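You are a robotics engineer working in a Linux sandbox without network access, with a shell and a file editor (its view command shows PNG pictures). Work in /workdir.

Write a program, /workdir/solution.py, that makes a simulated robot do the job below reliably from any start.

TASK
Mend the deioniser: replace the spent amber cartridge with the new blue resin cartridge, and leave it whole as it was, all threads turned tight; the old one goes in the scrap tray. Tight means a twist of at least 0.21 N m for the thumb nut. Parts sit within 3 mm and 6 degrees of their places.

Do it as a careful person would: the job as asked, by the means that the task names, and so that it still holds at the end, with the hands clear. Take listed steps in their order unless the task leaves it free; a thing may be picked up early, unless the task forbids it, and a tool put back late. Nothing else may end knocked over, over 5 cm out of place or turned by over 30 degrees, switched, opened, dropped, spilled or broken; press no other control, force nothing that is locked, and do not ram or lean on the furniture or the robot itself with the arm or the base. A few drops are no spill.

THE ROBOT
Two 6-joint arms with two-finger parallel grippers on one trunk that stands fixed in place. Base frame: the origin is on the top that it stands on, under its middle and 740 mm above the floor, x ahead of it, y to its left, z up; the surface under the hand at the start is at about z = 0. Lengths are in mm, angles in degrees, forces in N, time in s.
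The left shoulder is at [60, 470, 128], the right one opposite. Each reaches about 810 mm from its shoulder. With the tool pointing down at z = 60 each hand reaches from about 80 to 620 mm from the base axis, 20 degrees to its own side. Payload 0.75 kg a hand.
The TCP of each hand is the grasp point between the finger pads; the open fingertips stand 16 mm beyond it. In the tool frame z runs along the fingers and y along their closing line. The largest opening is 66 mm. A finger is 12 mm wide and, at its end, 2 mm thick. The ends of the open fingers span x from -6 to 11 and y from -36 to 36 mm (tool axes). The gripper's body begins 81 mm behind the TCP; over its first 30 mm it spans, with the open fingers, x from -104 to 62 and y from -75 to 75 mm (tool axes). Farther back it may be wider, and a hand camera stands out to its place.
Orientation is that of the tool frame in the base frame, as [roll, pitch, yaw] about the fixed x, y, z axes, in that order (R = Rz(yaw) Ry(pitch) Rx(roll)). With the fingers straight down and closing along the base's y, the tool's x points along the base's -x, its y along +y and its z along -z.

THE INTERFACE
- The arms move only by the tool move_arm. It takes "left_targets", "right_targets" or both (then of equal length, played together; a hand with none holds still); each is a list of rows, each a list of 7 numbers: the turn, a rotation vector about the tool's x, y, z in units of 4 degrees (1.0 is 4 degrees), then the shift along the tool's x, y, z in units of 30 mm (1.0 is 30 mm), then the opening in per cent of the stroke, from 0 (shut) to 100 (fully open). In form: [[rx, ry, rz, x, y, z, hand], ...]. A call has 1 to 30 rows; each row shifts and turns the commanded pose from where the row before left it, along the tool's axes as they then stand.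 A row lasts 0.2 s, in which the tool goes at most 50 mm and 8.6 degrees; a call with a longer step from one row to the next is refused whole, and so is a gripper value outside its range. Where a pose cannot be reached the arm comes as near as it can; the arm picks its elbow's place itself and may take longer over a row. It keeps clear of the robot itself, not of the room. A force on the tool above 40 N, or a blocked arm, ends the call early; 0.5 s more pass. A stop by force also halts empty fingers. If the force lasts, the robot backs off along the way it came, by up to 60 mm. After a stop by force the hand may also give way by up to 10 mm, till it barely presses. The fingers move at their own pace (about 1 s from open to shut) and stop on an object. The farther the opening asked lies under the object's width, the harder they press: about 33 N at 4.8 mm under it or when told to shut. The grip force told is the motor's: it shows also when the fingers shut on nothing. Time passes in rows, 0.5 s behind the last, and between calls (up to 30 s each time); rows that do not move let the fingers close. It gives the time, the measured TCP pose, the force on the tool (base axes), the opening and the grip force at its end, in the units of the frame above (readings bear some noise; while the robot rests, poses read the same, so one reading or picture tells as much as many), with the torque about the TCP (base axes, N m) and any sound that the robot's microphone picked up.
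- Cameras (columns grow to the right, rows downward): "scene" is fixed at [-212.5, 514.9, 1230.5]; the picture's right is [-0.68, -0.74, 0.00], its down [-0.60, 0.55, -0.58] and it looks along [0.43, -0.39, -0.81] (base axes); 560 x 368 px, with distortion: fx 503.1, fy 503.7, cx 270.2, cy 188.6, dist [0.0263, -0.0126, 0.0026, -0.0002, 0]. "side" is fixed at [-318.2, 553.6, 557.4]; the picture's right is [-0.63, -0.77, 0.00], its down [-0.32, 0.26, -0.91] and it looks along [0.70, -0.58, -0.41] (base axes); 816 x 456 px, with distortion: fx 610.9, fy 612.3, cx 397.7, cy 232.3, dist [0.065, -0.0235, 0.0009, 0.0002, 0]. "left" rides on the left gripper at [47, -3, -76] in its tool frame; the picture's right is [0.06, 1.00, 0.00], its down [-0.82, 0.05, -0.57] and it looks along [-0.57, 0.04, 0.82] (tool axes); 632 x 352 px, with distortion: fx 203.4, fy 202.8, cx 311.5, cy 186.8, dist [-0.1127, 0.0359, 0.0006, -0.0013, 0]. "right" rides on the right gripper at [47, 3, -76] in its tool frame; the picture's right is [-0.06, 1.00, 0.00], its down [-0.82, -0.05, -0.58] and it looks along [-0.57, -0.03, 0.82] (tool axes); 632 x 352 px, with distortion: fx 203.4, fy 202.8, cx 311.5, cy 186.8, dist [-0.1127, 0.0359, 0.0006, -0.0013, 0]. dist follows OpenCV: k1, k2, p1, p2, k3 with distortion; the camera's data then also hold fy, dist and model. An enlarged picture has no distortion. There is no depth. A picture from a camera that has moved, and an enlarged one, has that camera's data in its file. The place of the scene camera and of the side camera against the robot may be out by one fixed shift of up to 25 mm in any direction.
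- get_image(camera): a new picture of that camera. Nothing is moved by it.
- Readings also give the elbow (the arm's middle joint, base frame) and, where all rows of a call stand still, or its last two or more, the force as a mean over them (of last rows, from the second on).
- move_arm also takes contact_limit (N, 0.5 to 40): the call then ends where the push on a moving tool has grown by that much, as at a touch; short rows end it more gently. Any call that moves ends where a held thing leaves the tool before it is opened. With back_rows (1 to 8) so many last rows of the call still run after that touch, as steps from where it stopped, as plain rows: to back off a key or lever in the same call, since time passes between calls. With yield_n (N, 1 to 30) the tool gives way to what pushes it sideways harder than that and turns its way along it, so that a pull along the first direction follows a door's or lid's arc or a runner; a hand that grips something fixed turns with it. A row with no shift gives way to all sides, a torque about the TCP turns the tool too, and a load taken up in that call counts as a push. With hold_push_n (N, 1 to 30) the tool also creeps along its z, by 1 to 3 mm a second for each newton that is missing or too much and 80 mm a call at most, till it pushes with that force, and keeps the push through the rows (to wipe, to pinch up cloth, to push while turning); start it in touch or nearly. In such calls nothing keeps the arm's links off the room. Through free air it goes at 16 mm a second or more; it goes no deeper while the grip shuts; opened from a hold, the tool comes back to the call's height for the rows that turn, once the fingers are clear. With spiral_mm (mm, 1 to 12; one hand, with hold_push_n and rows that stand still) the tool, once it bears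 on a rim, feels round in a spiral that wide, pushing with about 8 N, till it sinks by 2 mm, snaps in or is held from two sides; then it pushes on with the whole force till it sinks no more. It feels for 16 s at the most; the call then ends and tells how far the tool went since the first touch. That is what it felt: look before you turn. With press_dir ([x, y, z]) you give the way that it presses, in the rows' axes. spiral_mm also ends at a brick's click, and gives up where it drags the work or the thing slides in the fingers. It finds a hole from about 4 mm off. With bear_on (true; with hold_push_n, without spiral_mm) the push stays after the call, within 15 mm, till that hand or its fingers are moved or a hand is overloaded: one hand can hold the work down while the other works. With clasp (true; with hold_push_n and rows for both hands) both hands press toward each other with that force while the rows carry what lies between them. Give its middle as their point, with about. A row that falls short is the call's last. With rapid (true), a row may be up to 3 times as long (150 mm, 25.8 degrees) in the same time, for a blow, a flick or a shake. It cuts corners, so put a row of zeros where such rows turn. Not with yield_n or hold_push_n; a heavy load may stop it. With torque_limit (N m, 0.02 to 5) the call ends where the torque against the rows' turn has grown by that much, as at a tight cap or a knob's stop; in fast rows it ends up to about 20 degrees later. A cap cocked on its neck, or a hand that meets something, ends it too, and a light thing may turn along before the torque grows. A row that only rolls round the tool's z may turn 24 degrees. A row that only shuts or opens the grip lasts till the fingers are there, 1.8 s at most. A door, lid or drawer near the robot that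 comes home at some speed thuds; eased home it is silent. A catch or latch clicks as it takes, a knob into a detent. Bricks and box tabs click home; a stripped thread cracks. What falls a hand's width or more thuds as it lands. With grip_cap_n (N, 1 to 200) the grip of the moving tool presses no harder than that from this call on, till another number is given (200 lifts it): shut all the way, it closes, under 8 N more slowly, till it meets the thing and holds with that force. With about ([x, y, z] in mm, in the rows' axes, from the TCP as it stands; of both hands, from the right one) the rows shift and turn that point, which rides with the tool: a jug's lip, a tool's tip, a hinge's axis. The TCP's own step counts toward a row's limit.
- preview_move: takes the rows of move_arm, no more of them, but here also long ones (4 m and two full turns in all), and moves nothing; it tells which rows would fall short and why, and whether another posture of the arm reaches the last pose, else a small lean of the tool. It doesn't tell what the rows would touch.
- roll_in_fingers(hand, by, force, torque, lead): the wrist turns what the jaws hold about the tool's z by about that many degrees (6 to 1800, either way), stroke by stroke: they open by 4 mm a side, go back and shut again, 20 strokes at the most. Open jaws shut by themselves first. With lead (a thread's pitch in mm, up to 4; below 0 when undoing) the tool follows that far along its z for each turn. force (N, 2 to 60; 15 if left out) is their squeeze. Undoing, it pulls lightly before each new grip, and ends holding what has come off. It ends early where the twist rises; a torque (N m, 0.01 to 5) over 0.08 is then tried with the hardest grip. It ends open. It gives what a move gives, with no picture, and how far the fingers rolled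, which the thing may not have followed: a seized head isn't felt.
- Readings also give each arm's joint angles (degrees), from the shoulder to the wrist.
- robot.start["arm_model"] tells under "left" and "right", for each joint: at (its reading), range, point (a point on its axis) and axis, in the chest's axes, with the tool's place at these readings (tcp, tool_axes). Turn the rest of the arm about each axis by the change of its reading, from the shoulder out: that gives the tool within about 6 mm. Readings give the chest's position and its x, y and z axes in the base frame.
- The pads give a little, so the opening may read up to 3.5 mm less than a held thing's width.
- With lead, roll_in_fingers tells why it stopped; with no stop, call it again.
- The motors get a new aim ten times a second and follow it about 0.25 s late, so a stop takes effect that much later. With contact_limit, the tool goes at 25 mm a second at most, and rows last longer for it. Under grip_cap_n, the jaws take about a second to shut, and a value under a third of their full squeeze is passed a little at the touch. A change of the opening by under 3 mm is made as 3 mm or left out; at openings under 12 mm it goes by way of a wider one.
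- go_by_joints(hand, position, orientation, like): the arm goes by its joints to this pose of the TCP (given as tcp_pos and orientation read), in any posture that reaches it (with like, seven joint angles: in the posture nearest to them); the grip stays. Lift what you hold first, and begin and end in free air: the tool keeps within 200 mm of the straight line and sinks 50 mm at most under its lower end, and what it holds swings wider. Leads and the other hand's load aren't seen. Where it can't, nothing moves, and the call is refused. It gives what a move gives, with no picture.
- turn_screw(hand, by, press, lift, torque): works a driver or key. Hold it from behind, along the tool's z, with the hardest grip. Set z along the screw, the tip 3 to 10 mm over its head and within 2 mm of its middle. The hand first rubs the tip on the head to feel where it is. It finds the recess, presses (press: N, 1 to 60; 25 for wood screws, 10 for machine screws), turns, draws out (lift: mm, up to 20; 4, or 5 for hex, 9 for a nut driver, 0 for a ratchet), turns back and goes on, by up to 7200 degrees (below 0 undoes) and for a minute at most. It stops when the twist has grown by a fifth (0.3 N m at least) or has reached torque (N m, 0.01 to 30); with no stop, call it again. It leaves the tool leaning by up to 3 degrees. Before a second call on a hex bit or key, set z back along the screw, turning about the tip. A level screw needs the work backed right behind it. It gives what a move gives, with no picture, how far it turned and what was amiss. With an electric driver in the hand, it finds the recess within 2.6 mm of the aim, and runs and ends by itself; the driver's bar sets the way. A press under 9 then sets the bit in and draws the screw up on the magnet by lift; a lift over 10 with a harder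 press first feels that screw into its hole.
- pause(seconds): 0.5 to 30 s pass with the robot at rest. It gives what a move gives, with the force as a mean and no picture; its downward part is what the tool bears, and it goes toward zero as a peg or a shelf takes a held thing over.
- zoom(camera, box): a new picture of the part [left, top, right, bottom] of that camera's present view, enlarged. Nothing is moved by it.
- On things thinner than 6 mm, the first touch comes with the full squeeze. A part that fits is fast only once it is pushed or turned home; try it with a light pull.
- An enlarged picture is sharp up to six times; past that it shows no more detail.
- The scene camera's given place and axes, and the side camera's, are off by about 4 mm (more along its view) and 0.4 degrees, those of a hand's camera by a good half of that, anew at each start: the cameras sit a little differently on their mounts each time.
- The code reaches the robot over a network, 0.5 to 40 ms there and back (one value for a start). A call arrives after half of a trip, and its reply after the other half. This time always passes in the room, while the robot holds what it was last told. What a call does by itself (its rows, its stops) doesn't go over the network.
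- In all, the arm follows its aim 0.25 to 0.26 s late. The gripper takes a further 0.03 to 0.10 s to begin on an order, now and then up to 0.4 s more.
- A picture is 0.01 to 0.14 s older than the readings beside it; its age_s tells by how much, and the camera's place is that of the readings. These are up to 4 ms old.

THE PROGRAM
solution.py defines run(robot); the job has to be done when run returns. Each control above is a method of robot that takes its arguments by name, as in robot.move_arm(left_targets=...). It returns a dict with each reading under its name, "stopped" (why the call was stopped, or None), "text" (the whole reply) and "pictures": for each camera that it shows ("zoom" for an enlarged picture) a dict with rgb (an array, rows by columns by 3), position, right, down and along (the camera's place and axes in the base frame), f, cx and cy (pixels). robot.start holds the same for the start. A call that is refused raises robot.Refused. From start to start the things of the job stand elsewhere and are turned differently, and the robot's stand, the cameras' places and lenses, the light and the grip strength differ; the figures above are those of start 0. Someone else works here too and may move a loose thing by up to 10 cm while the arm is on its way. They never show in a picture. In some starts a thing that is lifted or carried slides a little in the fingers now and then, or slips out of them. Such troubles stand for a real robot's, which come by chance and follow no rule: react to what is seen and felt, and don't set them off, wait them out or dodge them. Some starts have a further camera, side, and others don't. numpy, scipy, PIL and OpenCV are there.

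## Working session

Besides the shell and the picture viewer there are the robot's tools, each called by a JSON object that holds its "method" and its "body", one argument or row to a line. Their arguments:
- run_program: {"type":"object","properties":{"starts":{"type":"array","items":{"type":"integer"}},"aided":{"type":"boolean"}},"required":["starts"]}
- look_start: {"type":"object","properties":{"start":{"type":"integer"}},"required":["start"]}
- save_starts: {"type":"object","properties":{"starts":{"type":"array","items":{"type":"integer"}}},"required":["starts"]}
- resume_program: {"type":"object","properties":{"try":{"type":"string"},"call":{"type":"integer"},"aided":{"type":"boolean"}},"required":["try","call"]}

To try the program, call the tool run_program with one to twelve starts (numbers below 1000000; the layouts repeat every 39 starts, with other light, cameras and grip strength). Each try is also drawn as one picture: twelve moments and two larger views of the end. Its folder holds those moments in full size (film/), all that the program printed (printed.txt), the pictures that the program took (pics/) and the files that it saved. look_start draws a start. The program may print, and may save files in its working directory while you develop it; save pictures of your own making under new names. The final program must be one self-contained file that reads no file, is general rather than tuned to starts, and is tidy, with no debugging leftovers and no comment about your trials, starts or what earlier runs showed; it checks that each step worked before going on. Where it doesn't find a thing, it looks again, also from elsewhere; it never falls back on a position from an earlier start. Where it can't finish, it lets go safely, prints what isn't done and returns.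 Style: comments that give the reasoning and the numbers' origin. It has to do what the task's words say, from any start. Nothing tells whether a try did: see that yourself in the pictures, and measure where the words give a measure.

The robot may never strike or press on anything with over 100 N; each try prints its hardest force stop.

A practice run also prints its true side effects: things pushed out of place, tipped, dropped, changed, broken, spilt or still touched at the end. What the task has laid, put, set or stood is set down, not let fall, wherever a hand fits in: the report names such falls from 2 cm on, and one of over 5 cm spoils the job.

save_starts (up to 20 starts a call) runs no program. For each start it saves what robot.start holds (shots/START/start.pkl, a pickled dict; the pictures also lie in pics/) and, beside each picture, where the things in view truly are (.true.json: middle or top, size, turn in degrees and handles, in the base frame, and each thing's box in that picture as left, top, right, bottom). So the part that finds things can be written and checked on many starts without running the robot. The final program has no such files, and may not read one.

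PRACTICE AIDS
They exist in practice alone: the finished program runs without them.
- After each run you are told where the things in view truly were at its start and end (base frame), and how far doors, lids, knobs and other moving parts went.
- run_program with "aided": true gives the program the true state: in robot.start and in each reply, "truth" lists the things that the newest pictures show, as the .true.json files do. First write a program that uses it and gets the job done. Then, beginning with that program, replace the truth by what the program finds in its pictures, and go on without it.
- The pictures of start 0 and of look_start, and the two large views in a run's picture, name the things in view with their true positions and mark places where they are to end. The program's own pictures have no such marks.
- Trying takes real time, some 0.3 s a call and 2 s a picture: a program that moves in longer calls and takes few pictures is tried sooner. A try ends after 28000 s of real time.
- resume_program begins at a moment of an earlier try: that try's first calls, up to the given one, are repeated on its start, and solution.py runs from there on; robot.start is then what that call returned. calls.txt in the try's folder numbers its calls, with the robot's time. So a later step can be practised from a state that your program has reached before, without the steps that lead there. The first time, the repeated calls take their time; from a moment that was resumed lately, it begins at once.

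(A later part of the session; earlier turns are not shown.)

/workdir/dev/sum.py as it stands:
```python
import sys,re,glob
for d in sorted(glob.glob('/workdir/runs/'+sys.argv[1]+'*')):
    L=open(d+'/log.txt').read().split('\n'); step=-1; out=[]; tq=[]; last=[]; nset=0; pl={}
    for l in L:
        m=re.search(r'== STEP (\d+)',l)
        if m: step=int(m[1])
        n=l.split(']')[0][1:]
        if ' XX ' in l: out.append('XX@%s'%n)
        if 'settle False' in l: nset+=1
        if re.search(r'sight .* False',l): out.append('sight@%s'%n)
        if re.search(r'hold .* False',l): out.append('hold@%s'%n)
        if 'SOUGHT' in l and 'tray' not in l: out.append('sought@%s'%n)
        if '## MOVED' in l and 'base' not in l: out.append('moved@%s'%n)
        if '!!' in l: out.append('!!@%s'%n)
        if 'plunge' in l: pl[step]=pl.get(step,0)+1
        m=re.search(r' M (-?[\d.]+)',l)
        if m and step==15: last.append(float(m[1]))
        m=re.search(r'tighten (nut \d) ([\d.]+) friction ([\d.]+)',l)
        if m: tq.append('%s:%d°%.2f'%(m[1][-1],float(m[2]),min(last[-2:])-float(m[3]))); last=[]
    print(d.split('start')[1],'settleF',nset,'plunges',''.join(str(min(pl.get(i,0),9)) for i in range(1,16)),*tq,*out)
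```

{"method": "run_program", "body": {
  "starts": [32,34,35,36,27,30,39,41,42,43,45,46],
  "aided": true
}}

```text
start 32: the program ran to its end; ended at 987 s after 767 calls; force stops 0; side effects: none; picture: runs/058_start32/film.png
truly, at the start (base frame, mm): deioniser base middle [328.0, 147.0, 67.0], turned -94.0 degrees; carbon cartridge middle [332.0, 204.0, 64.0], turned -94.0 degrees; blue resin cartridge middle [206.0, 255.0, 42.0], turned 3.0 degrees; fine filter cartridge middle [325.0, 89.0, 64.0], turned -94.0 degrees; deioniser head middle [328.0, 147.0, 105.0], turned -94.0 degrees; pressure sleeve middle [335.0, 246.0, 118.0], turned -94.0 degrees; pressure sleeve middle [322.0, 47.0, 118.0], turned -94.0 degrees; thumb nut middle [335.0, 246.0, 131.0], turned -94.0 degrees; thumb nut middle [322.0, 47.0, 131.0], turned -94.0 degrees; spent amber cartridge middle [328.0, 147.0, 64.0], turned -94.0 degrees; spent tray top [242.0, -95.0, 4.0], turned -100.0 degrees; sonde body middle [340.0, -480.0, 38.0], turned -90.0 degrees; sealing ring middle [215.0, -480.0, 16.0], turned -90.0 degrees; battery middle [248.0, -355.0, 30.0], turned -90.0 degrees; seal rest middle [215.0, -480.0, 7.0], turned -90.0 degrees; battery middle [202.0, -355.0, 30.0], turned -90.0 degrees
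truly, at the end (base frame, mm): deioniser base middle [328.0, 146.0, 67.0], turned -94.0 degrees; carbon cartridge middle [332.0, 204.0, 64.0], turned -94.0 degrees; blue resin cartridge middle [328.0, 147.0, 64.0], turned 15.0 degrees; fine filter cartridge middle [324.0, 89.0, 64.0], turned -93.0 degrees; deioniser head middle [328.0, 146.0, 105.0], turned -93.0 degrees; pressure sleeve middle [334.0, 246.0, 118.0], turned -91.0 degrees; pressure sleeve middle [322.0, 47.0, 118.0], turned 42.0 degrees; thumb nut middle [335.0, 246.0, 131.0], turned 166.0 degrees; thumb nut middle [321.0, 47.0, 131.0], turned -31.0 degrees; spent amber cartridge middle [217.0, -78.0, 46.0], turned -115.0 degrees; spent tray top [243.0, -95.0, 4.0], turned -100.0 degrees; leaflet middle [527.0, 112.0, 133.0], turned -82.0 degrees; sonde body middle [340.0, -480.0, 38.0], turned -90.0 degrees; sealing ring middle [215.0, -480.0, 16.0], turned -90.0 degrees; battery middle [248.0, -355.0, 30.0], turned -90.0 degrees; seal rest middle [215.0, -480.0, 7.0], turned -90.0 degrees
1@20 2@112 3@212 4@233 5@259 6@282 7@317 8@346 9@378 10@380 11@419 12@453 13@488 14@581 Trying to screw on the nut 2: the nut 2 has walked off its rod.
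15@727 16@765 17@767 real 875 s cpu 56

start 34: the program ran to its end; ended at 975 s after 748 calls; force stops 0; side effects: none; picture: runs/058_start34/film.png
truly, at the start (base frame, mm): deioniser base middle [289.0, 145.0, 67.0], turned -61.0 degrees; carbon cartridge middle [261.0, 195.0, 64.0], turned -61.0 degrees; blue resin cartridge middle [266.0, 335.0, 42.0], turned 85.0 degrees; fine filter cartridge middle [318.0, 94.0, 64.0], turned -61.0 degrees; deioniser head middle [289.0, 145.0, 105.0], turned -61.0 degrees; pressure sleeve middle [240.0, 232.0, 118.0], turned -61.0 degrees; pressure sleeve middle [338.0, 57.0, 118.0], turned -61.0 degrees; thumb nut middle [240.0, 232.0, 131.0], turned -61.0 degrees; thumb nut middle [338.0, 57.0, 131.0], turned -61.0 degrees; spent amber cartridge middle [289.0, 145.0, 64.0], turned -61.0 degrees; spent tray top [335.0, -106.0, 4.0], turned -90.0 degrees; sonde body middle [340.0, -480.0, 38.0], turned -90.0 degrees; sealing ring middle [215.0, -480.0, 16.0], turned -90.0 degrees; battery middle [248.0, -355.0, 30.0], turned -90.0 degrees; seal rest middle [215.0, -480.0, 7.0], turned -90.0 degrees; battery middle [202.0, -355.0, 30.0], turned -90.0 degrees
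truly, at the end (base frame, mm): deioniser base middle [289.0, 145.0, 67.0], turned -61.0 degrees; carbon cartridge middle [261.0, 195.0, 64.0], turned -60.0 degrees; blue resin cartridge middle [289.0, 145.0, 64.0], turned 40.0 degrees; fine filter cartridge middle [318.0, 94.0, 64.0], turned -61.0 degrees; deioniser head middle [290.0, 145.0, 105.0], turned -61.0 degrees; pressure sleeve middle [241.0, 232.0, 118.0], turned 1.0 degrees; pressure sleeve middle [339.0, 58.0, 117.0], turned -59.0 degrees; thumb nut middle [240.0, 232.0, 131.0], turned -119.0 degrees; thumb nut middle [339.0, 58.0, 130.0], turned 75.0 degrees; spent amber cartridge middle [298.0, -100.0, 46.0], turned -76.0 degrees; spent tray top [335.0, -106.0, 4.0], turned -90.0 degrees; sonde body middle [340.0, -480.0, 38.0], turned -90.0 degrees; sealing ring middle [215.0, -480.0, 16.0], turned -90.0 degrees; battery middle [248.0, -355.0, 30.0], turned -90.0 degrees; seal rest middle [215.0, -480.0, 7.0], turned -90.0 degrees; battery middle [202.0, -355.0, 30.0], turned -90.0 degrees
1@20 2@115 3@213 4@236 5@257 6@283 7@326 8@358 9@390 10@392 11@427 12@464 13@503 14@595 15@701 16@746 17@748 real 880 s cpu 56

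start 35: the program ran to its end; ended at 1058 s after 805 calls; force stops 0; side effects: none; picture: runs/058_start35/film.png
truly, at the start (base frame, mm): deioniser base middle [198.0, 290.0, 67.0], turned -101.0 degrees; carbon cartridge middle [209.0, 347.0, 64.0], turned -101.0 degrees; blue resin cartridge middle [380.0, 187.0, 42.0], turned 78.0 degrees; fine filter cartridge middle [188.0, 233.0, 64.0], turned -101.0 degrees; deioniser head middle [198.0, 290.0, 105.0], turned -101.0 degrees; pressure sleeve middle [217.0, 388.0, 118.0], turned -101.0 degrees; pressure sleeve middle [180.0, 192.0, 118.0], turned -101.0 degrees; thumb nut middle [217.0, 388.0, 131.0], turned -101.0 degrees; thumb nut middle [180.0, 192.0, 131.0], turned -101.0 degrees; spent amber cartridge middle [198.0, 290.0, 64.0], turned -101.0 degrees; spent tray top [327.0, 38.0, 4.0], turned 111.0 degrees; sonde body middle [340.0, -430.0, 38.0], turned -90.0 degrees; sealing ring middle [215.0, -430.0, 16.0], turned -90.0 degrees; seal rest middle [215.0, -430.0, 7.0], turned -90.0 degrees; leaflet middle [547.0, 291.0, 133.0], turned -92.0 degrees; battery middle [248.0, -305.0, 30.0], turned -90.0 degrees
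truly, at the end (base frame, mm): deioniser base middle [197.0, 290.0, 67.0], turned -100.0 degrees; carbon cartridge middle [208.0, 347.0, 64.0], turned -100.0 degrees; blue resin cartridge middle [197.0, 290.0, 64.0], turned 53.0 degrees; fine filter cartridge middle [187.0, 233.0, 64.0], turned -100.0 degrees; deioniser head middle [198.0, 290.0, 105.0], turned -101.0 degrees; pressure sleeve middle [216.0, 388.0, 118.0], turned -99.0 degrees; pressure sleeve middle [180.0, 192.0, 118.0], turned 140.0 degrees; thumb nut middle [215.0, 389.0, 131.0], turned -165.0 degrees; thumb nut middle [179.0, 192.0, 130.0], turned 34.0 degrees; spent amber cartridge middle [294.0, 36.0, 46.0], turned -115.0 degrees; spent tray top [327.0, 38.0, 4.0], turned 111.0 degrees; sonde body middle [340.0, -430.0, 38.0], turned -90.0 degrees; sealing ring middle [215.0, -430.0, 16.0], turned -90.0 degrees; seal rest middle [215.0, -430.0, 7.0], turned -90.0 degrees; battery middle [248.0, -305.0, 30.0], turned -90.0 degrees; battery middle [202.0, -305.0, 30.0], turned -90.0 degrees
1@21 2@114 3@212 4@235 5@260 6@286 7@355 8@385 9@419 10@421 11@476 12@511 13@548 14@641 15@736 16@803 17@805 real 898 s cpu 61

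start 36: the program ran to its end; ended at 984 s after 748 calls; force stops 0; side effects: none; picture: runs/058_start36/film.png
truly, at the start (base frame, mm): deioniser base middle [253.0, 209.0, 67.0], turned -116.0 degrees; carbon cartridge middle [278.0, 261.0, 64.0], turned -116.0 degrees; blue resin cartridge middle [422.0, 219.0, 42.0], turned 168.0 degrees; fine filter cartridge middle [227.0, 157.0, 64.0], turned -116.0 degrees; deioniser head middle [253.0, 209.0, 105.0], turned -116.0 degrees; pressure sleeve middle [297.0, 299.0, 118.0], turned -116.0 degrees; pressure sleeve middle [209.0, 119.0, 118.0], turned -116.0 degrees; thumb nut middle [297.0, 299.0, 131.0], turned -116.0 degrees; thumb nut middle [209.0, 119.0, 131.0], turned -116.0 degrees; spent amber cartridge middle [253.0, 209.0, 64.0], turned -116.0 degrees; spent tray top [356.0, -31.0, 4.0], turned 83.0 degrees; sonde body middle [340.0, -480.0, 38.0], turned -90.0 degrees; sealing ring middle [215.0, -480.0, 16.0], turned -90.0 degrees; battery middle [248.0, -355.0, 30.0], turned -90.0 degrees; seal rest middle [215.0, -480.0, 7.0], turned -90.0 degrees; battery middle [202.0, -355.0, 30.0], turned -90.0 degrees
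truly, at the end (base frame, mm): deioniser base middle [252.0, 209.0, 67.0], turned -116.0 degrees; carbon cartridge middle [278.0, 261.0, 64.0], turned -116.0 degrees; blue resin cartridge middle [252.0, 209.0, 64.0], turned 158.0 degrees; fine filter cartridge middle [227.0, 157.0, 64.0], turned -116.0 degrees; deioniser head middle [253.0, 209.0, 105.0], turned -116.0 degrees; pressure sleeve middle [297.0, 299.0, 118.0], turned 3.0 degrees; pressure sleeve middle [208.0, 120.0, 118.0], turned 31.0 degrees; thumb nut middle [296.0, 299.0, 131.0], turned -165.0 degrees; thumb nut middle [208.0, 120.0, 130.0], turned 50.0 degrees; spent amber cartridge middle [325.0, -12.0, 46.0], turned -127.0 degrees; spent tray top [356.0, -31.0, 4.0], turned 83.0 degrees; sonde body middle [340.0, -480.0, 38.0], turned -90.0 degrees; sealing ring middle [215.0, -480.0, 16.0], turned -90.0 degrees; battery middle [248.0, -355.0, 30.0], turned -90.0 degrees; seal rest middle [215.0, -480.0, 7.0], turned -90.0 degrees; battery middle [202.0, -355.0, 30.0], turned -90.0 degrees
1@20 2@116 3@213 4@240 5@261 6@284 7@322 8@356 9@385 10@387 11@422 12@458 13@507 14@603 15@702 16@746 17@748 real 853 s cpu 59

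start 27: the program ran to its end; ended at 1045 s after 798 calls; force stops 0; side effects: none; picture: runs/058_start27/film.png
truly, at the start (base frame, mm): deioniser base middle [354.0, 353.0, 67.0], turned -87.0 degrees; carbon cartridge middle [351.0, 411.0, 64.0], turned -87.0 degrees; blue resin cartridge middle [257.0, 314.0, 42.0], turned 50.0 degrees; fine filter cartridge middle [357.0, 295.0, 64.0], turned -87.0 degrees; deioniser head middle [354.0, 353.0, 105.0], turned -87.0 degrees; pressure sleeve middle [349.0, 453.0, 118.0], turned -87.0 degrees; pressure sleeve middle [359.0, 253.0, 118.0], turned -87.0 degrees; thumb nut middle [349.0, 453.0, 131.0], turned -87.0 degrees; thumb nut middle [359.0, 253.0, 131.0], turned -87.0 degrees; spent amber cartridge middle [354.0, 353.0, 64.0], turned -87.0 degrees; spent tray top [202.0, 70.0, 4.0], turned -143.0 degrees; sonde body middle [340.0, -480.0, 38.0], turned -90.0 degrees; battery middle [248.0, -355.0, 30.0], turned -90.0 degrees; sealing ring middle [215.0, -480.0, 16.0], turned -90.0 degrees; battery middle [202.0, -355.0, 30.0], turned -90.0 degrees; seal rest middle [215.0, -480.0, 7.0], turned -90.0 degrees
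truly, at the end (base frame, mm): deioniser base middle [351.0, 354.0, 67.0], turned -86.0 degrees; carbon cartridge middle [347.0, 411.0, 64.0], turned -85.0 degrees; blue resin cartridge middle [351.0, 354.0, 64.0], turned 69.0 degrees; fine filter cartridge middle [356.0, 296.0, 64.0], turned -85.0 degrees; deioniser head middle [351.0, 353.0, 105.0], turned -85.0 degrees; pressure sleeve middle [343.0, 453.0, 118.0], turned -56.0 degrees; pressure sleeve middle [359.0, 254.0, 117.0], turned -100.0 degrees; thumb nut middle [343.0, 453.0, 131.0], turned -164.0 degrees; thumb nut middle [359.0, 254.0, 130.0], turned -36.0 degrees; spent amber cartridge middle [190.0, 107.0, 46.0], turned -128.0 degrees; spent tray top [202.0, 70.0, 4.0], turned -143.0 degrees; sonde body middle [340.0, -480.0, 38.0], turned -90.0 degrees; battery middle [248.0, -355.0, 30.0], turned -90.0 degrees; sealing ring middle [215.0, -480.0, 16.0], turned -90.0 degrees; battery middle [202.0, -355.0, 30.0], turned -90.0 degrees; seal rest middle [215.0, -480.0, 7.0], turned -90.0 degrees
1@20 2@121 3@217 4@240 5@262 6@291 7@368 8@395 9@449 10@451 11@487 12@519 13@553 14@647 15@748 16@796 17@798 real 924 s cpu 57

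start 30: the program ran to its end; ended at 985 s after 747 calls; force stops 0; side effects: none; picture: runs/058_start30/film.png
truly, at the start (base frame, mm): deioniser base middle [413.0, 181.0, 67.0], turned -88.0 degrees; carbon cartridge middle [411.0, 239.0, 64.0], turned -88.0 degrees; blue resin cartridge middle [303.0, 136.0, 42.0], turned 34.0 degrees; fine filter cartridge middle [415.0, 123.0, 64.0], turned -88.0 degrees; deioniser head middle [413.0, 181.0, 105.0], turned -88.0 degrees; pressure sleeve middle [409.0, 281.0, 118.0], turned -88.0 degrees; pressure sleeve middle [417.0, 81.0, 118.0], turned -88.0 degrees; thumb nut middle [409.0, 281.0, 131.0], turned -88.0 degrees; thumb nut middle [417.0, 81.0, 131.0], turned -88.0 degrees; spent amber cartridge middle [413.0, 181.0, 64.0], turned -88.0 degrees; spent tray top [240.0, -35.0, 4.0], turned -122.0 degrees; sealing ring middle [265.0, -430.0, 16.0], turned -90.0 degrees; sonde body middle [390.0, -430.0, 38.0], turned -90.0 degrees; seal rest middle [265.0, -430.0, 7.0], turned -90.0 degrees; battery middle [298.0, -305.0, 30.0], turned -90.0 degrees; battery middle [252.0, -305.0, 30.0], turned -90.0 degrees
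truly, at the end (base frame, mm): deioniser base middle [412.0, 181.0, 67.0], turned -89.0 degrees; carbon cartridge middle [410.0, 239.0, 64.0], turned -88.0 degrees; blue resin cartridge middle [412.0, 181.0, 64.0], turned 51.0 degrees; fine filter cartridge middle [413.0, 123.0, 64.0], turned -88.0 degrees; deioniser head middle [412.0, 181.0, 105.0], turned -88.0 degrees; pressure sleeve middle [409.0, 280.0, 118.0], turned -86.0 degrees; pressure sleeve middle [414.0, 81.0, 118.0], turned -104.0 degrees; thumb nut middle [409.0, 281.0, 131.0], turned -13.0 degrees; thumb nut middle [414.0, 81.0, 131.0], turned 90.0 degrees; spent amber cartridge middle [218.0, -4.0, 46.0], turned -122.0 degrees; spent tray top [240.0, -35.0, 4.0], turned -122.0 degrees; leaflet middle [574.0, 202.0, 133.0], turned -90.0 degrees; sealing ring middle [265.0, -430.0, 16.0], turned -90.0 degrees; sonde body middle [390.0, -430.0, 38.0], turned -90.0 degrees; seal rest middle [265.0, -430.0, 7.0], turned -90.0 degrees; battery middle [298.0, -305.0, 30.0], turned -90.0 degrees
1@20 2@116 3@214 4@235 5@260 6@285 7@318 8@348 9@386 10@388 11@426 12@463 13@503 14@601 15@705 16@745 17@747 real 859 s cpu 54

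start 39: the program ran to its end; ended at 1013 s after 766 calls; force stops 0; side effects: none; picture: runs/058_start39/film.png
truly, at the start (base frame, mm): deioniser base middle [277.0, 216.0, 67.0], turned -105.0 degrees; carbon cartridge middle [292.0, 272.0, 64.0], turned -105.0 degrees; blue resin cartridge middle [445.0, 102.0, 42.0], turned -34.0 degrees; fine filter cartridge middle [262.0, 160.0, 64.0], turned -105.0 degrees; deioniser head middle [277.0, 216.0, 105.0], turned -105.0 degrees; pressure sleeve middle [302.0, 313.0, 118.0], turned -105.0 degrees; pressure sleeve middle [252.0, 119.0, 118.0], turned -105.0 degrees; thumb nut middle [302.0, 313.0, 131.0], turned -105.0 degrees; thumb nut middle [252.0, 119.0, 131.0], turned -105.0 degrees; spent amber cartridge middle [277.0, 216.0, 64.0], turned -105.0 degrees; spent tray top [336.0, -62.0, 4.0], turned -101.0 degrees; sealing ring middle [265.0, -430.0, 16.0], turned -90.0 degrees; sonde body middle [390.0, -430.0, 38.0], turned -90.0 degrees; seal rest middle [265.0, -430.0, 7.0], turned -90.0 degrees; battery middle [298.0, -305.0, 30.0], turned -90.0 degrees; battery middle [252.0, -305.0, 30.0], turned -90.0 degrees
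truly, at the end (base frame, mm): deioniser base middle [277.0, 216.0, 67.0], turned -105.0 degrees; carbon cartridge middle [292.0, 272.0, 64.0], turned -105.0 degrees; blue resin cartridge middle [277.0, 216.0, 64.0], turned -34.0 degrees; fine filter cartridge middle [263.0, 160.0, 64.0], turned -104.0 degrees; deioniser head middle [277.0, 216.0, 105.0], turned -105.0 degrees; pressure sleeve middle [302.0, 313.0, 118.0], turned -50.0 degrees; pressure sleeve middle [253.0, 119.0, 117.0], turned -60.0 degrees; thumb nut middle [302.0, 313.0, 131.0], turned -138.0 degrees; thumb nut middle [252.0, 119.0, 130.0], turned 40.0 degrees; spent amber cartridge middle [301.0, -42.0, 46.0], turned -115.0 degrees; spent tray top [336.0, -62.0, 4.0], turned -101.0 degrees; sealing ring middle [265.0, -430.0, 16.0], turned -90.0 degrees; sonde body middle [390.0, -430.0, 38.0], turned -90.0 degrees; seal rest middle [265.0, -430.0, 7.0], turned -90.0 degrees; battery middle [298.0, -305.0, 30.0], turned -90.0 degrees; battery middle [252.0, -305.0, 30.0], turned -90.0 degrees
1@20 2@115 3@211 4@236 5@260 6@287 7@330 8@360 9@390 10@392 11@438 12@476 13@510 14@604 15@701 16@764 17@766 real 891 s cpu 54

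start 41: the program ran to its end; ended at 969 s after 730 calls; force stops 0; side effects: none; picture: runs/058_start41/film.png
truly, at the start (base frame, mm): deioniser base middle [261.0, 217.0, 67.0], turned -104.0 degrees; carbon cartridge middle [276.0, 273.0, 64.0], turned -104.0 degrees; blue resin cartridge middle [428.0, 161.0, 42.0], turned 33.0 degrees; fine filter cartridge middle [247.0, 161.0, 64.0], turned -104.0 degrees; deioniser head middle [261.0, 217.0, 105.0], turned -104.0 degrees; pressure sleeve middle [286.0, 314.0, 118.0], turned -104.0 degrees; pressure sleeve middle [237.0, 120.0, 118.0], turned -104.0 degrees; thumb nut middle [286.0, 314.0, 131.0], turned -104.0 degrees; thumb nut middle [237.0, 120.0, 131.0], turned -104.0 degrees; spent amber cartridge middle [261.0, 217.0, 64.0], turned -104.0 degrees; spent tray top [297.0, -72.0, 4.0], turned -123.0 degrees; sealing ring middle [265.0, -430.0, 16.0], turned -90.0 degrees; sonde body middle [390.0, -430.0, 38.0], turned -90.0 degrees; seal rest middle [265.0, -430.0, 7.0], turned -90.0 degrees; battery middle [298.0, -305.0, 30.0], turned -90.0 degrees; battery middle [252.0, -305.0, 30.0], turned -90.0 degrees
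truly, at the end (base frame, mm): deioniser base middle [261.0, 217.0, 67.0], turned -104.0 degrees; carbon cartridge middle [275.0, 273.0, 64.0], turned -104.0 degrees; blue resin cartridge middle [262.0, 217.0, 64.0], turned 4.0 degrees; fine filter cartridge middle [247.0, 161.0, 64.0], turned -104.0 degrees; deioniser head middle [261.0, 217.0, 105.0], turned -104.0 degrees; pressure sleeve middle [286.0, 314.0, 118.0], turned -89.0 degrees; pressure sleeve middle [237.0, 121.0, 118.0], turned -45.0 degrees; thumb nut middle [286.0, 314.0, 131.0], turned -138.0 degrees; thumb nut middle [236.0, 120.0, 130.0], turned 79.0 degrees; spent amber cartridge middle [270.0, -44.0, 46.0], turned -123.0 degrees; spent tray top [297.0, -72.0, 4.0], turned -123.0 degrees; sealing ring middle [265.0, -430.0, 16.0], turned -90.0 degrees; sonde body middle [390.0, -430.0, 38.0], turned -90.0 degrees; seal rest middle [265.0, -430.0, 7.0], turned -90.0 degrees; battery middle [298.0, -305.0, 30.0], turned -90.0 degrees; battery middle [252.0, -305.0, 30.0], turned -90.0 degrees
1@21 2@114 3@212 4@235 5@258 6@284 7@324 8@355 9@385 10@387 11@425 12@459 13@494 14@591 15@684 16@728 17@730 real 864 s cpu 56

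start 42: the program ran to its end; ended at 1058 s after 793 calls; force stops 0; side effects: none; picture: runs/058_start42/film.png
truly, at the start (base frame, mm): deioniser base middle [286.0, 176.0, 67.0], turned -52.0 degrees; carbon cartridge middle [250.0, 222.0, 64.0], turned -52.0 degrees; blue resin cartridge middle [405.0, 391.0, 42.0], turned -1.0 degrees; fine filter cartridge middle [321.0, 130.0, 64.0], turned -52.0 degrees; deioniser head middle [286.0, 176.0, 105.0], turned -52.0 degrees; pressure sleeve middle [224.0, 255.0, 118.0], turned -52.0 degrees; pressure sleeve middle [347.0, 97.0, 118.0], turned -52.0 degrees; thumb nut middle [224.0, 255.0, 131.0], turned -52.0 degrees; thumb nut middle [347.0, 97.0, 131.0], turned -52.0 degrees; spent amber cartridge middle [286.0, 176.0, 64.0], turned -52.0 degrees; spent tray top [177.0, -56.0, 4.0], turned 121.0 degrees; sonde body middle [340.0, -480.0, 38.0], turned -90.0 degrees; battery middle [248.0, -355.0, 30.0], turned -90.0 degrees; sealing ring middle [215.0, -480.0, 16.0], turned -90.0 degrees; battery middle [202.0, -355.0, 30.0], turned -90.0 degrees; seal rest middle [215.0, -480.0, 7.0], turned -90.0 degrees
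truly, at the end (base frame, mm): deioniser base middle [286.0, 176.0, 67.0], turned -52.0 degrees; carbon cartridge middle [250.0, 221.0, 64.0], turned -52.0 degrees; blue resin cartridge middle [285.0, 176.0, 64.0], turned -38.0 degrees; fine filter cartridge middle [321.0, 130.0, 64.0], turned -52.0 degrees; deioniser head middle [286.0, 176.0, 105.0], turned -52.0 degrees; pressure sleeve middle [224.0, 255.0, 118.0], turned -34.0 degrees; pressure sleeve middle [347.0, 98.0, 118.0], turned -53.0 degrees; thumb nut middle [224.0, 255.0, 131.0], turned -168.0 degrees; thumb nut middle [347.0, 97.0, 130.0], turned 95.0 degrees; spent amber cartridge middle [204.0, -27.0, 46.0], turned -74.0 degrees; spent tray top [177.0, -56.0, 4.0], turned 121.0 degrees; sonde body middle [340.0, -480.0, 38.0], turned -90.0 degrees; leaflet middle [549.0, 106.0, 133.0], turned -85.0 degrees; battery middle [248.0, -355.0, 30.0], turned -90.0 degrees; sealing ring middle [215.0, -480.0, 16.0], turned -90.0 degrees; scrap tray middle [177.0, -56.0, 12.0], turned 121.0 degrees
1@20 2@113 3@206 4@231 5@256 6@282 7@324 8@354 9@394 10@396 11@432 Trying to put on the sleeve 1: the sleeve 1 is not in its place.
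12@508 13@545 14@642 15@745 16@791 17@793 real 922 s cpu 62

start 43: the program ran to its end; ended at 1075 s after 867 calls; force stops 0; side effects: di head is still touched; picture: runs/058_start43/film.png
truly, at the start (base frame, mm): deioniser base middle [266.0, 258.0, 67.0], turned -171.0 degrees; carbon cartridge middle [324.0, 267.0, 64.0], turned -171.0 degrees; blue resin cartridge middle [291.0, 432.0, 42.0], turned 71.0 degrees; fine filter cartridge middle [209.0, 249.0, 64.0], turned -171.0 degrees; deioniser head middle [266.0, 258.0, 105.0], turned -171.0 degrees; pressure sleeve middle [365.0, 273.0, 118.0], turned -171.0 degrees; pressure sleeve middle [168.0, 242.0, 118.0], turned -171.0 degrees; thumb nut middle [365.0, 273.0, 131.0], turned -171.0 degrees; thumb nut middle [168.0, 242.0, 131.0], turned -171.0 degrees; spent amber cartridge middle [266.0, 258.0, 64.0], turned -171.0 degrees; spent tray top [331.0, 8.0, 4.0], turned -105.0 degrees; sonde body middle [340.0, -430.0, 38.0], turned -90.0 degrees; sealing ring middle [215.0, -430.0, 16.0], turned -90.0 degrees; seal rest middle [215.0, -430.0, 7.0], turned -90.0 degrees; battery middle [248.0, -305.0, 30.0], turned -90.0 degrees; battery middle [202.0, -305.0, 30.0], turned -90.0 degrees
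truly, at the end (base frame, mm): deioniser base middle [267.0, 258.0, 67.0], turned -171.0 degrees; carbon cartridge middle [324.0, 268.0, 64.0], turned -170.0 degrees; cartridge seal middle [324.0, 267.0, 95.0], turned -170.0 degrees; blue resin cartridge middle [267.0, 258.0, 64.0], turned 36.0 degrees; cartridge seal middle [267.0, 258.0, 95.0], turned -170.0 degrees; fine filter cartridge middle [209.0, 248.0, 64.0], turned -172.0 degrees; cartridge seal middle [209.0, 248.0, 95.0], turned -173.0 degrees; deioniser head middle [349.0, 268.0, 164.0], turned -171.0 degrees; pressure sleeve middle [315.0, 159.0, 5.0], turned 135.0 degrees; thumb nut middle [410.0, 418.0, 8.0], turned 114.0 degrees; thumb nut middle [219.0, 135.0, 8.0], turned -34.0 degrees; spent amber cartridge middle [300.0, 27.0, 46.0], turned 180.0 degrees; spent tray top [331.0, 8.0, 4.0], turned -105.0 degrees; scrap tray middle [331.0, 8.0, 12.0], turned -105.0 degrees; leaflet middle [555.0, 157.0, 133.0], turned -86.0 degrees; sonde body middle [340.0, -430.0, 38.0], turned -90.0 degrees
1@20 2@117 3@215 4@241 5@265 6@291 7@352 8@381 9@415 10@417 Trying to put on the head: the head sticks above its place.
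Trying to put on the head: the head sticks above its place.
Trying to put on the head: the head sticks above its place.
Trying to put on the head: the head sticks above its place.
Trying to put on the head: the head sticks above its place.
Trying to put on the head: the head sticks above its place.
FAILED put on the head
real 856 s cpu 71

start 45: the program ran to its end; ended at 962 s after 734 calls; force stops 0; side effects: none; picture: runs/058_start45/film.png
truly, at the start (base frame, mm): deioniser base middle [205.0, 205.0, 67.0], turned -109.0 degrees; carbon cartridge middle [224.0, 260.0, 64.0], turned -109.0 degrees; blue resin cartridge middle [372.0, 330.0, 42.0], turned 122.0 degrees; fine filter cartridge middle [186.0, 151.0, 64.0], turned -109.0 degrees; deioniser head middle [205.0, 205.0, 105.0], turned -109.0 degrees; pressure sleeve middle [238.0, 300.0, 118.0], turned -109.0 degrees; pressure sleeve middle [172.0, 111.0, 118.0], turned -109.0 degrees; thumb nut middle [238.0, 300.0, 131.0], turned -109.0 degrees; thumb nut middle [172.0, 111.0, 131.0], turned -109.0 degrees; spent amber cartridge middle [205.0, 205.0, 64.0], turned -109.0 degrees; spent tray top [216.0, -51.0, 4.0], turned -127.0 degrees; sonde body middle [340.0, -480.0, 38.0], turned -90.0 degrees; battery middle [248.0, -355.0, 30.0], turned -90.0 degrees; sealing ring middle [215.0, -480.0, 16.0], turned -90.0 degrees; battery middle [202.0, -355.0, 30.0], turned -90.0 degrees; seal rest middle [215.0, -480.0, 7.0], turned -90.0 degrees
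truly, at the end (base frame, mm): deioniser base middle [204.0, 206.0, 67.0], turned -109.0 degrees; carbon cartridge middle [223.0, 261.0, 64.0], turned -109.0 degrees; blue resin cartridge middle [204.0, 206.0, 64.0], turned 87.0 degrees; fine filter cartridge middle [185.0, 151.0, 64.0], turned -109.0 degrees; deioniser head middle [204.0, 206.0, 105.0], turned -109.0 degrees; pressure sleeve middle [236.0, 300.0, 118.0], turned 101.0 degrees; pressure sleeve middle [172.0, 112.0, 117.0], turned -111.0 degrees; thumb nut middle [237.0, 300.0, 131.0], turned -159.0 degrees; thumb nut middle [171.0, 111.0, 130.0], turned 20.0 degrees; spent amber cartridge middle [192.0, -25.0, 46.0], turned -127.0 degrees; spent tray top [216.0, -51.0, 4.0], turned -127.0 degrees; sonde body middle [340.0, -480.0, 38.0], turned -90.0 degrees; battery middle [248.0, -355.0, 30.0], turned -90.0 degrees; sealing ring middle [215.0, -480.0, 16.0], turned -90.0 degrees; battery middle [202.0, -355.0, 30.0], turned -90.0 degrees; seal rest middle [215.0, -480.0, 7.0], turned -90.0 degrees
1@20 2@110 3@206 4@232 5@255 6@280 7@320 8@348 9@379 10@381 11@420 12@454 13@488 14@584 15@679 16@732 17@734 real 873 s cpu 62

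start 46: the program ran to its end; ended at 983 s after 828 calls; force stops 0; side effects: di head is still touched; picture: runs/058_start46/film.png
truly, at the start (base frame, mm): deioniser base middle [406.0, 203.0, 67.0], turned -93.0 degrees; carbon cartridge middle [409.0, 261.0, 64.0], turned -93.0 degrees; blue resin cartridge middle [227.0, 318.0, 42.0], turned -30.0 degrees; fine filter cartridge middle [402.0, 145.0, 64.0], turned -93.0 degrees; deioniser head middle [406.0, 203.0, 105.0], turned -93.0 degrees; pressure sleeve middle [411.0, 303.0, 118.0], turned -93.0 degrees; pressure sleeve middle [400.0, 103.0, 118.0], turned -93.0 degrees; thumb nut middle [411.0, 303.0, 131.0], turned -93.0 degrees; thumb nut middle [400.0, 103.0, 131.0], turned -93.0 degrees; spent amber cartridge middle [406.0, 203.0, 64.0], turned -93.0 degrees; spent tray top [419.0, -45.0, 4.0], turned -122.0 degrees; sealing ring middle [265.0, -430.0, 16.0], turned -90.0 degrees; sonde body middle [390.0, -430.0, 38.0], turned -90.0 degrees; seal rest middle [265.0, -430.0, 7.0], turned -90.0 degrees; battery middle [298.0, -305.0, 30.0], turned -90.0 degrees; battery middle [252.0, -305.0, 30.0], turned -90.0 degrees
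truly, at the end (base frame, mm): deioniser base middle [405.0, 203.0, 67.0], turned -94.0 degrees; carbon cartridge middle [409.0, 261.0, 64.0], turned -94.0 degrees; cartridge seal middle [409.0, 261.0, 95.0], turned -94.0 degrees; blue resin cartridge middle [405.0, 203.0, 64.0], turned -48.0 degrees; cartridge seal middle [405.0, 203.0, 95.0], turned -119.0 degrees; fine filter cartridge middle [401.0, 145.0, 64.0], turned -94.0 degrees; cartridge seal middle [401.0, 145.0, 95.0], turned -94.0 degrees; deioniser head middle [402.0, 158.0, 156.0], turned -96.0 degrees; pressure sleeve middle [328.0, 370.0, 5.0], turned -60.0 degrees; pressure sleeve middle [234.0, 38.0, 5.0], turned -121.0 degrees; thumb nut middle [379.0, 429.0, 8.0], turned 180.0 degrees; thumb nut middle [186.0, 171.0, 8.0], turned 147.0 degrees; spent amber cartridge middle [397.0, -20.0, 46.0], turned -92.0 degrees; spent tray top [419.0, -45.0, 4.0], turned -122.0 degrees; leaflet middle [598.0, 295.0, 133.0], turned -90.0 degrees; scrap tray middle [419.0, -45.0, 12.0], turned -122.0 degrees
1@20 2@122 3@226 4@250 5@274 6@300 7@329 8@361 9@395 10@397 Trying to put on the head: the head sticks above its place.
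Trying to put on the head: the head sticks above its place.
Trying to put on the head: the head sticks above its place.
Trying to put on the head: the head sticks above its place.
Trying to put on the head: the head sticks above its place.
Trying to put on the head: the head sticks above its place.
FAILED put on the head
real 789 s cpu 67
```

```bash
cd /workdir; python dev/sum.py 058
```

```text
27 settleF 3 plunges 332225250333222 2:133°0.30 1:20°0.32
30 settleF 2 plunges 332223230333222 2:108°0.27 1:5°0.37
32 settleF 0 plunges 332223230333262 2:84°0.27 1:5°0.39 XX@616
34 settleF 1 plunges 332223230333222 2:128°0.27 1:15°0.31
35 settleF 1 plunges 332225230333223 2:97°0.27 1:36°0.30 2:9°0.32 moved@423 sought@435
36 settleF 0 plunges 332223230335222 2:116°0.29 1:22°0.32
39 settleF 2 plunges 332223230333223 2:123°0.29 1:37°0.34 2:9°0.35
41 settleF 1 plunges 332223230333222 2:118°0.29 1:13°0.32
42 settleF 2 plunges 332223230363222 2:125°0.27 1:20°0.25 XX@473
43 settleF 1 plunges 332225230900000 moved@419 XX@482 XX@558 XX@636 XX@709 XX@787 XX@866
45 settleF 1 plunges 332223230333222 2:187°0.31 1:16°0.28
46 settleF 1 plunges 332223230900000 XX@458 XX@511 XX@588 XX@670 XX@753 XX@827
```

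```bash
cd /workdir && ls && wc -l src/*.py && cat dev/lv.sh && cat dev/cfg.json
```

```text
build.py
dev
grid.py
ls_starts.py
mont.py
pics
runs
shots
solution.py
src
start0
v
  163 src/a_geom.py
  221 src/b_vis.py
   91 src/b_wfind.py
  336 src/c_arm.py
  256 src/d_bench.py
  369 src/e_job.py
  326 src/f_job.py
 1762 total
#!/bin/bash
# lv.sh run from to [exclude-regex]
awk -v a=$2 -v b=$3 '{n=substr($1,2)+0; if ($1 ~ /^\[/) on=(n>=a && n<=b); if(on) print}' /workdir/runs/$1/log.txt | sed 's/  */ /g; s/\[ /[/g; s/ \]/]/g; s/-0\. /0 /g; s/\. / /g; s/\.\]/]/g' | grep -Ev "${4:-^$}" | cut -c1-170
{"draw":0}
```

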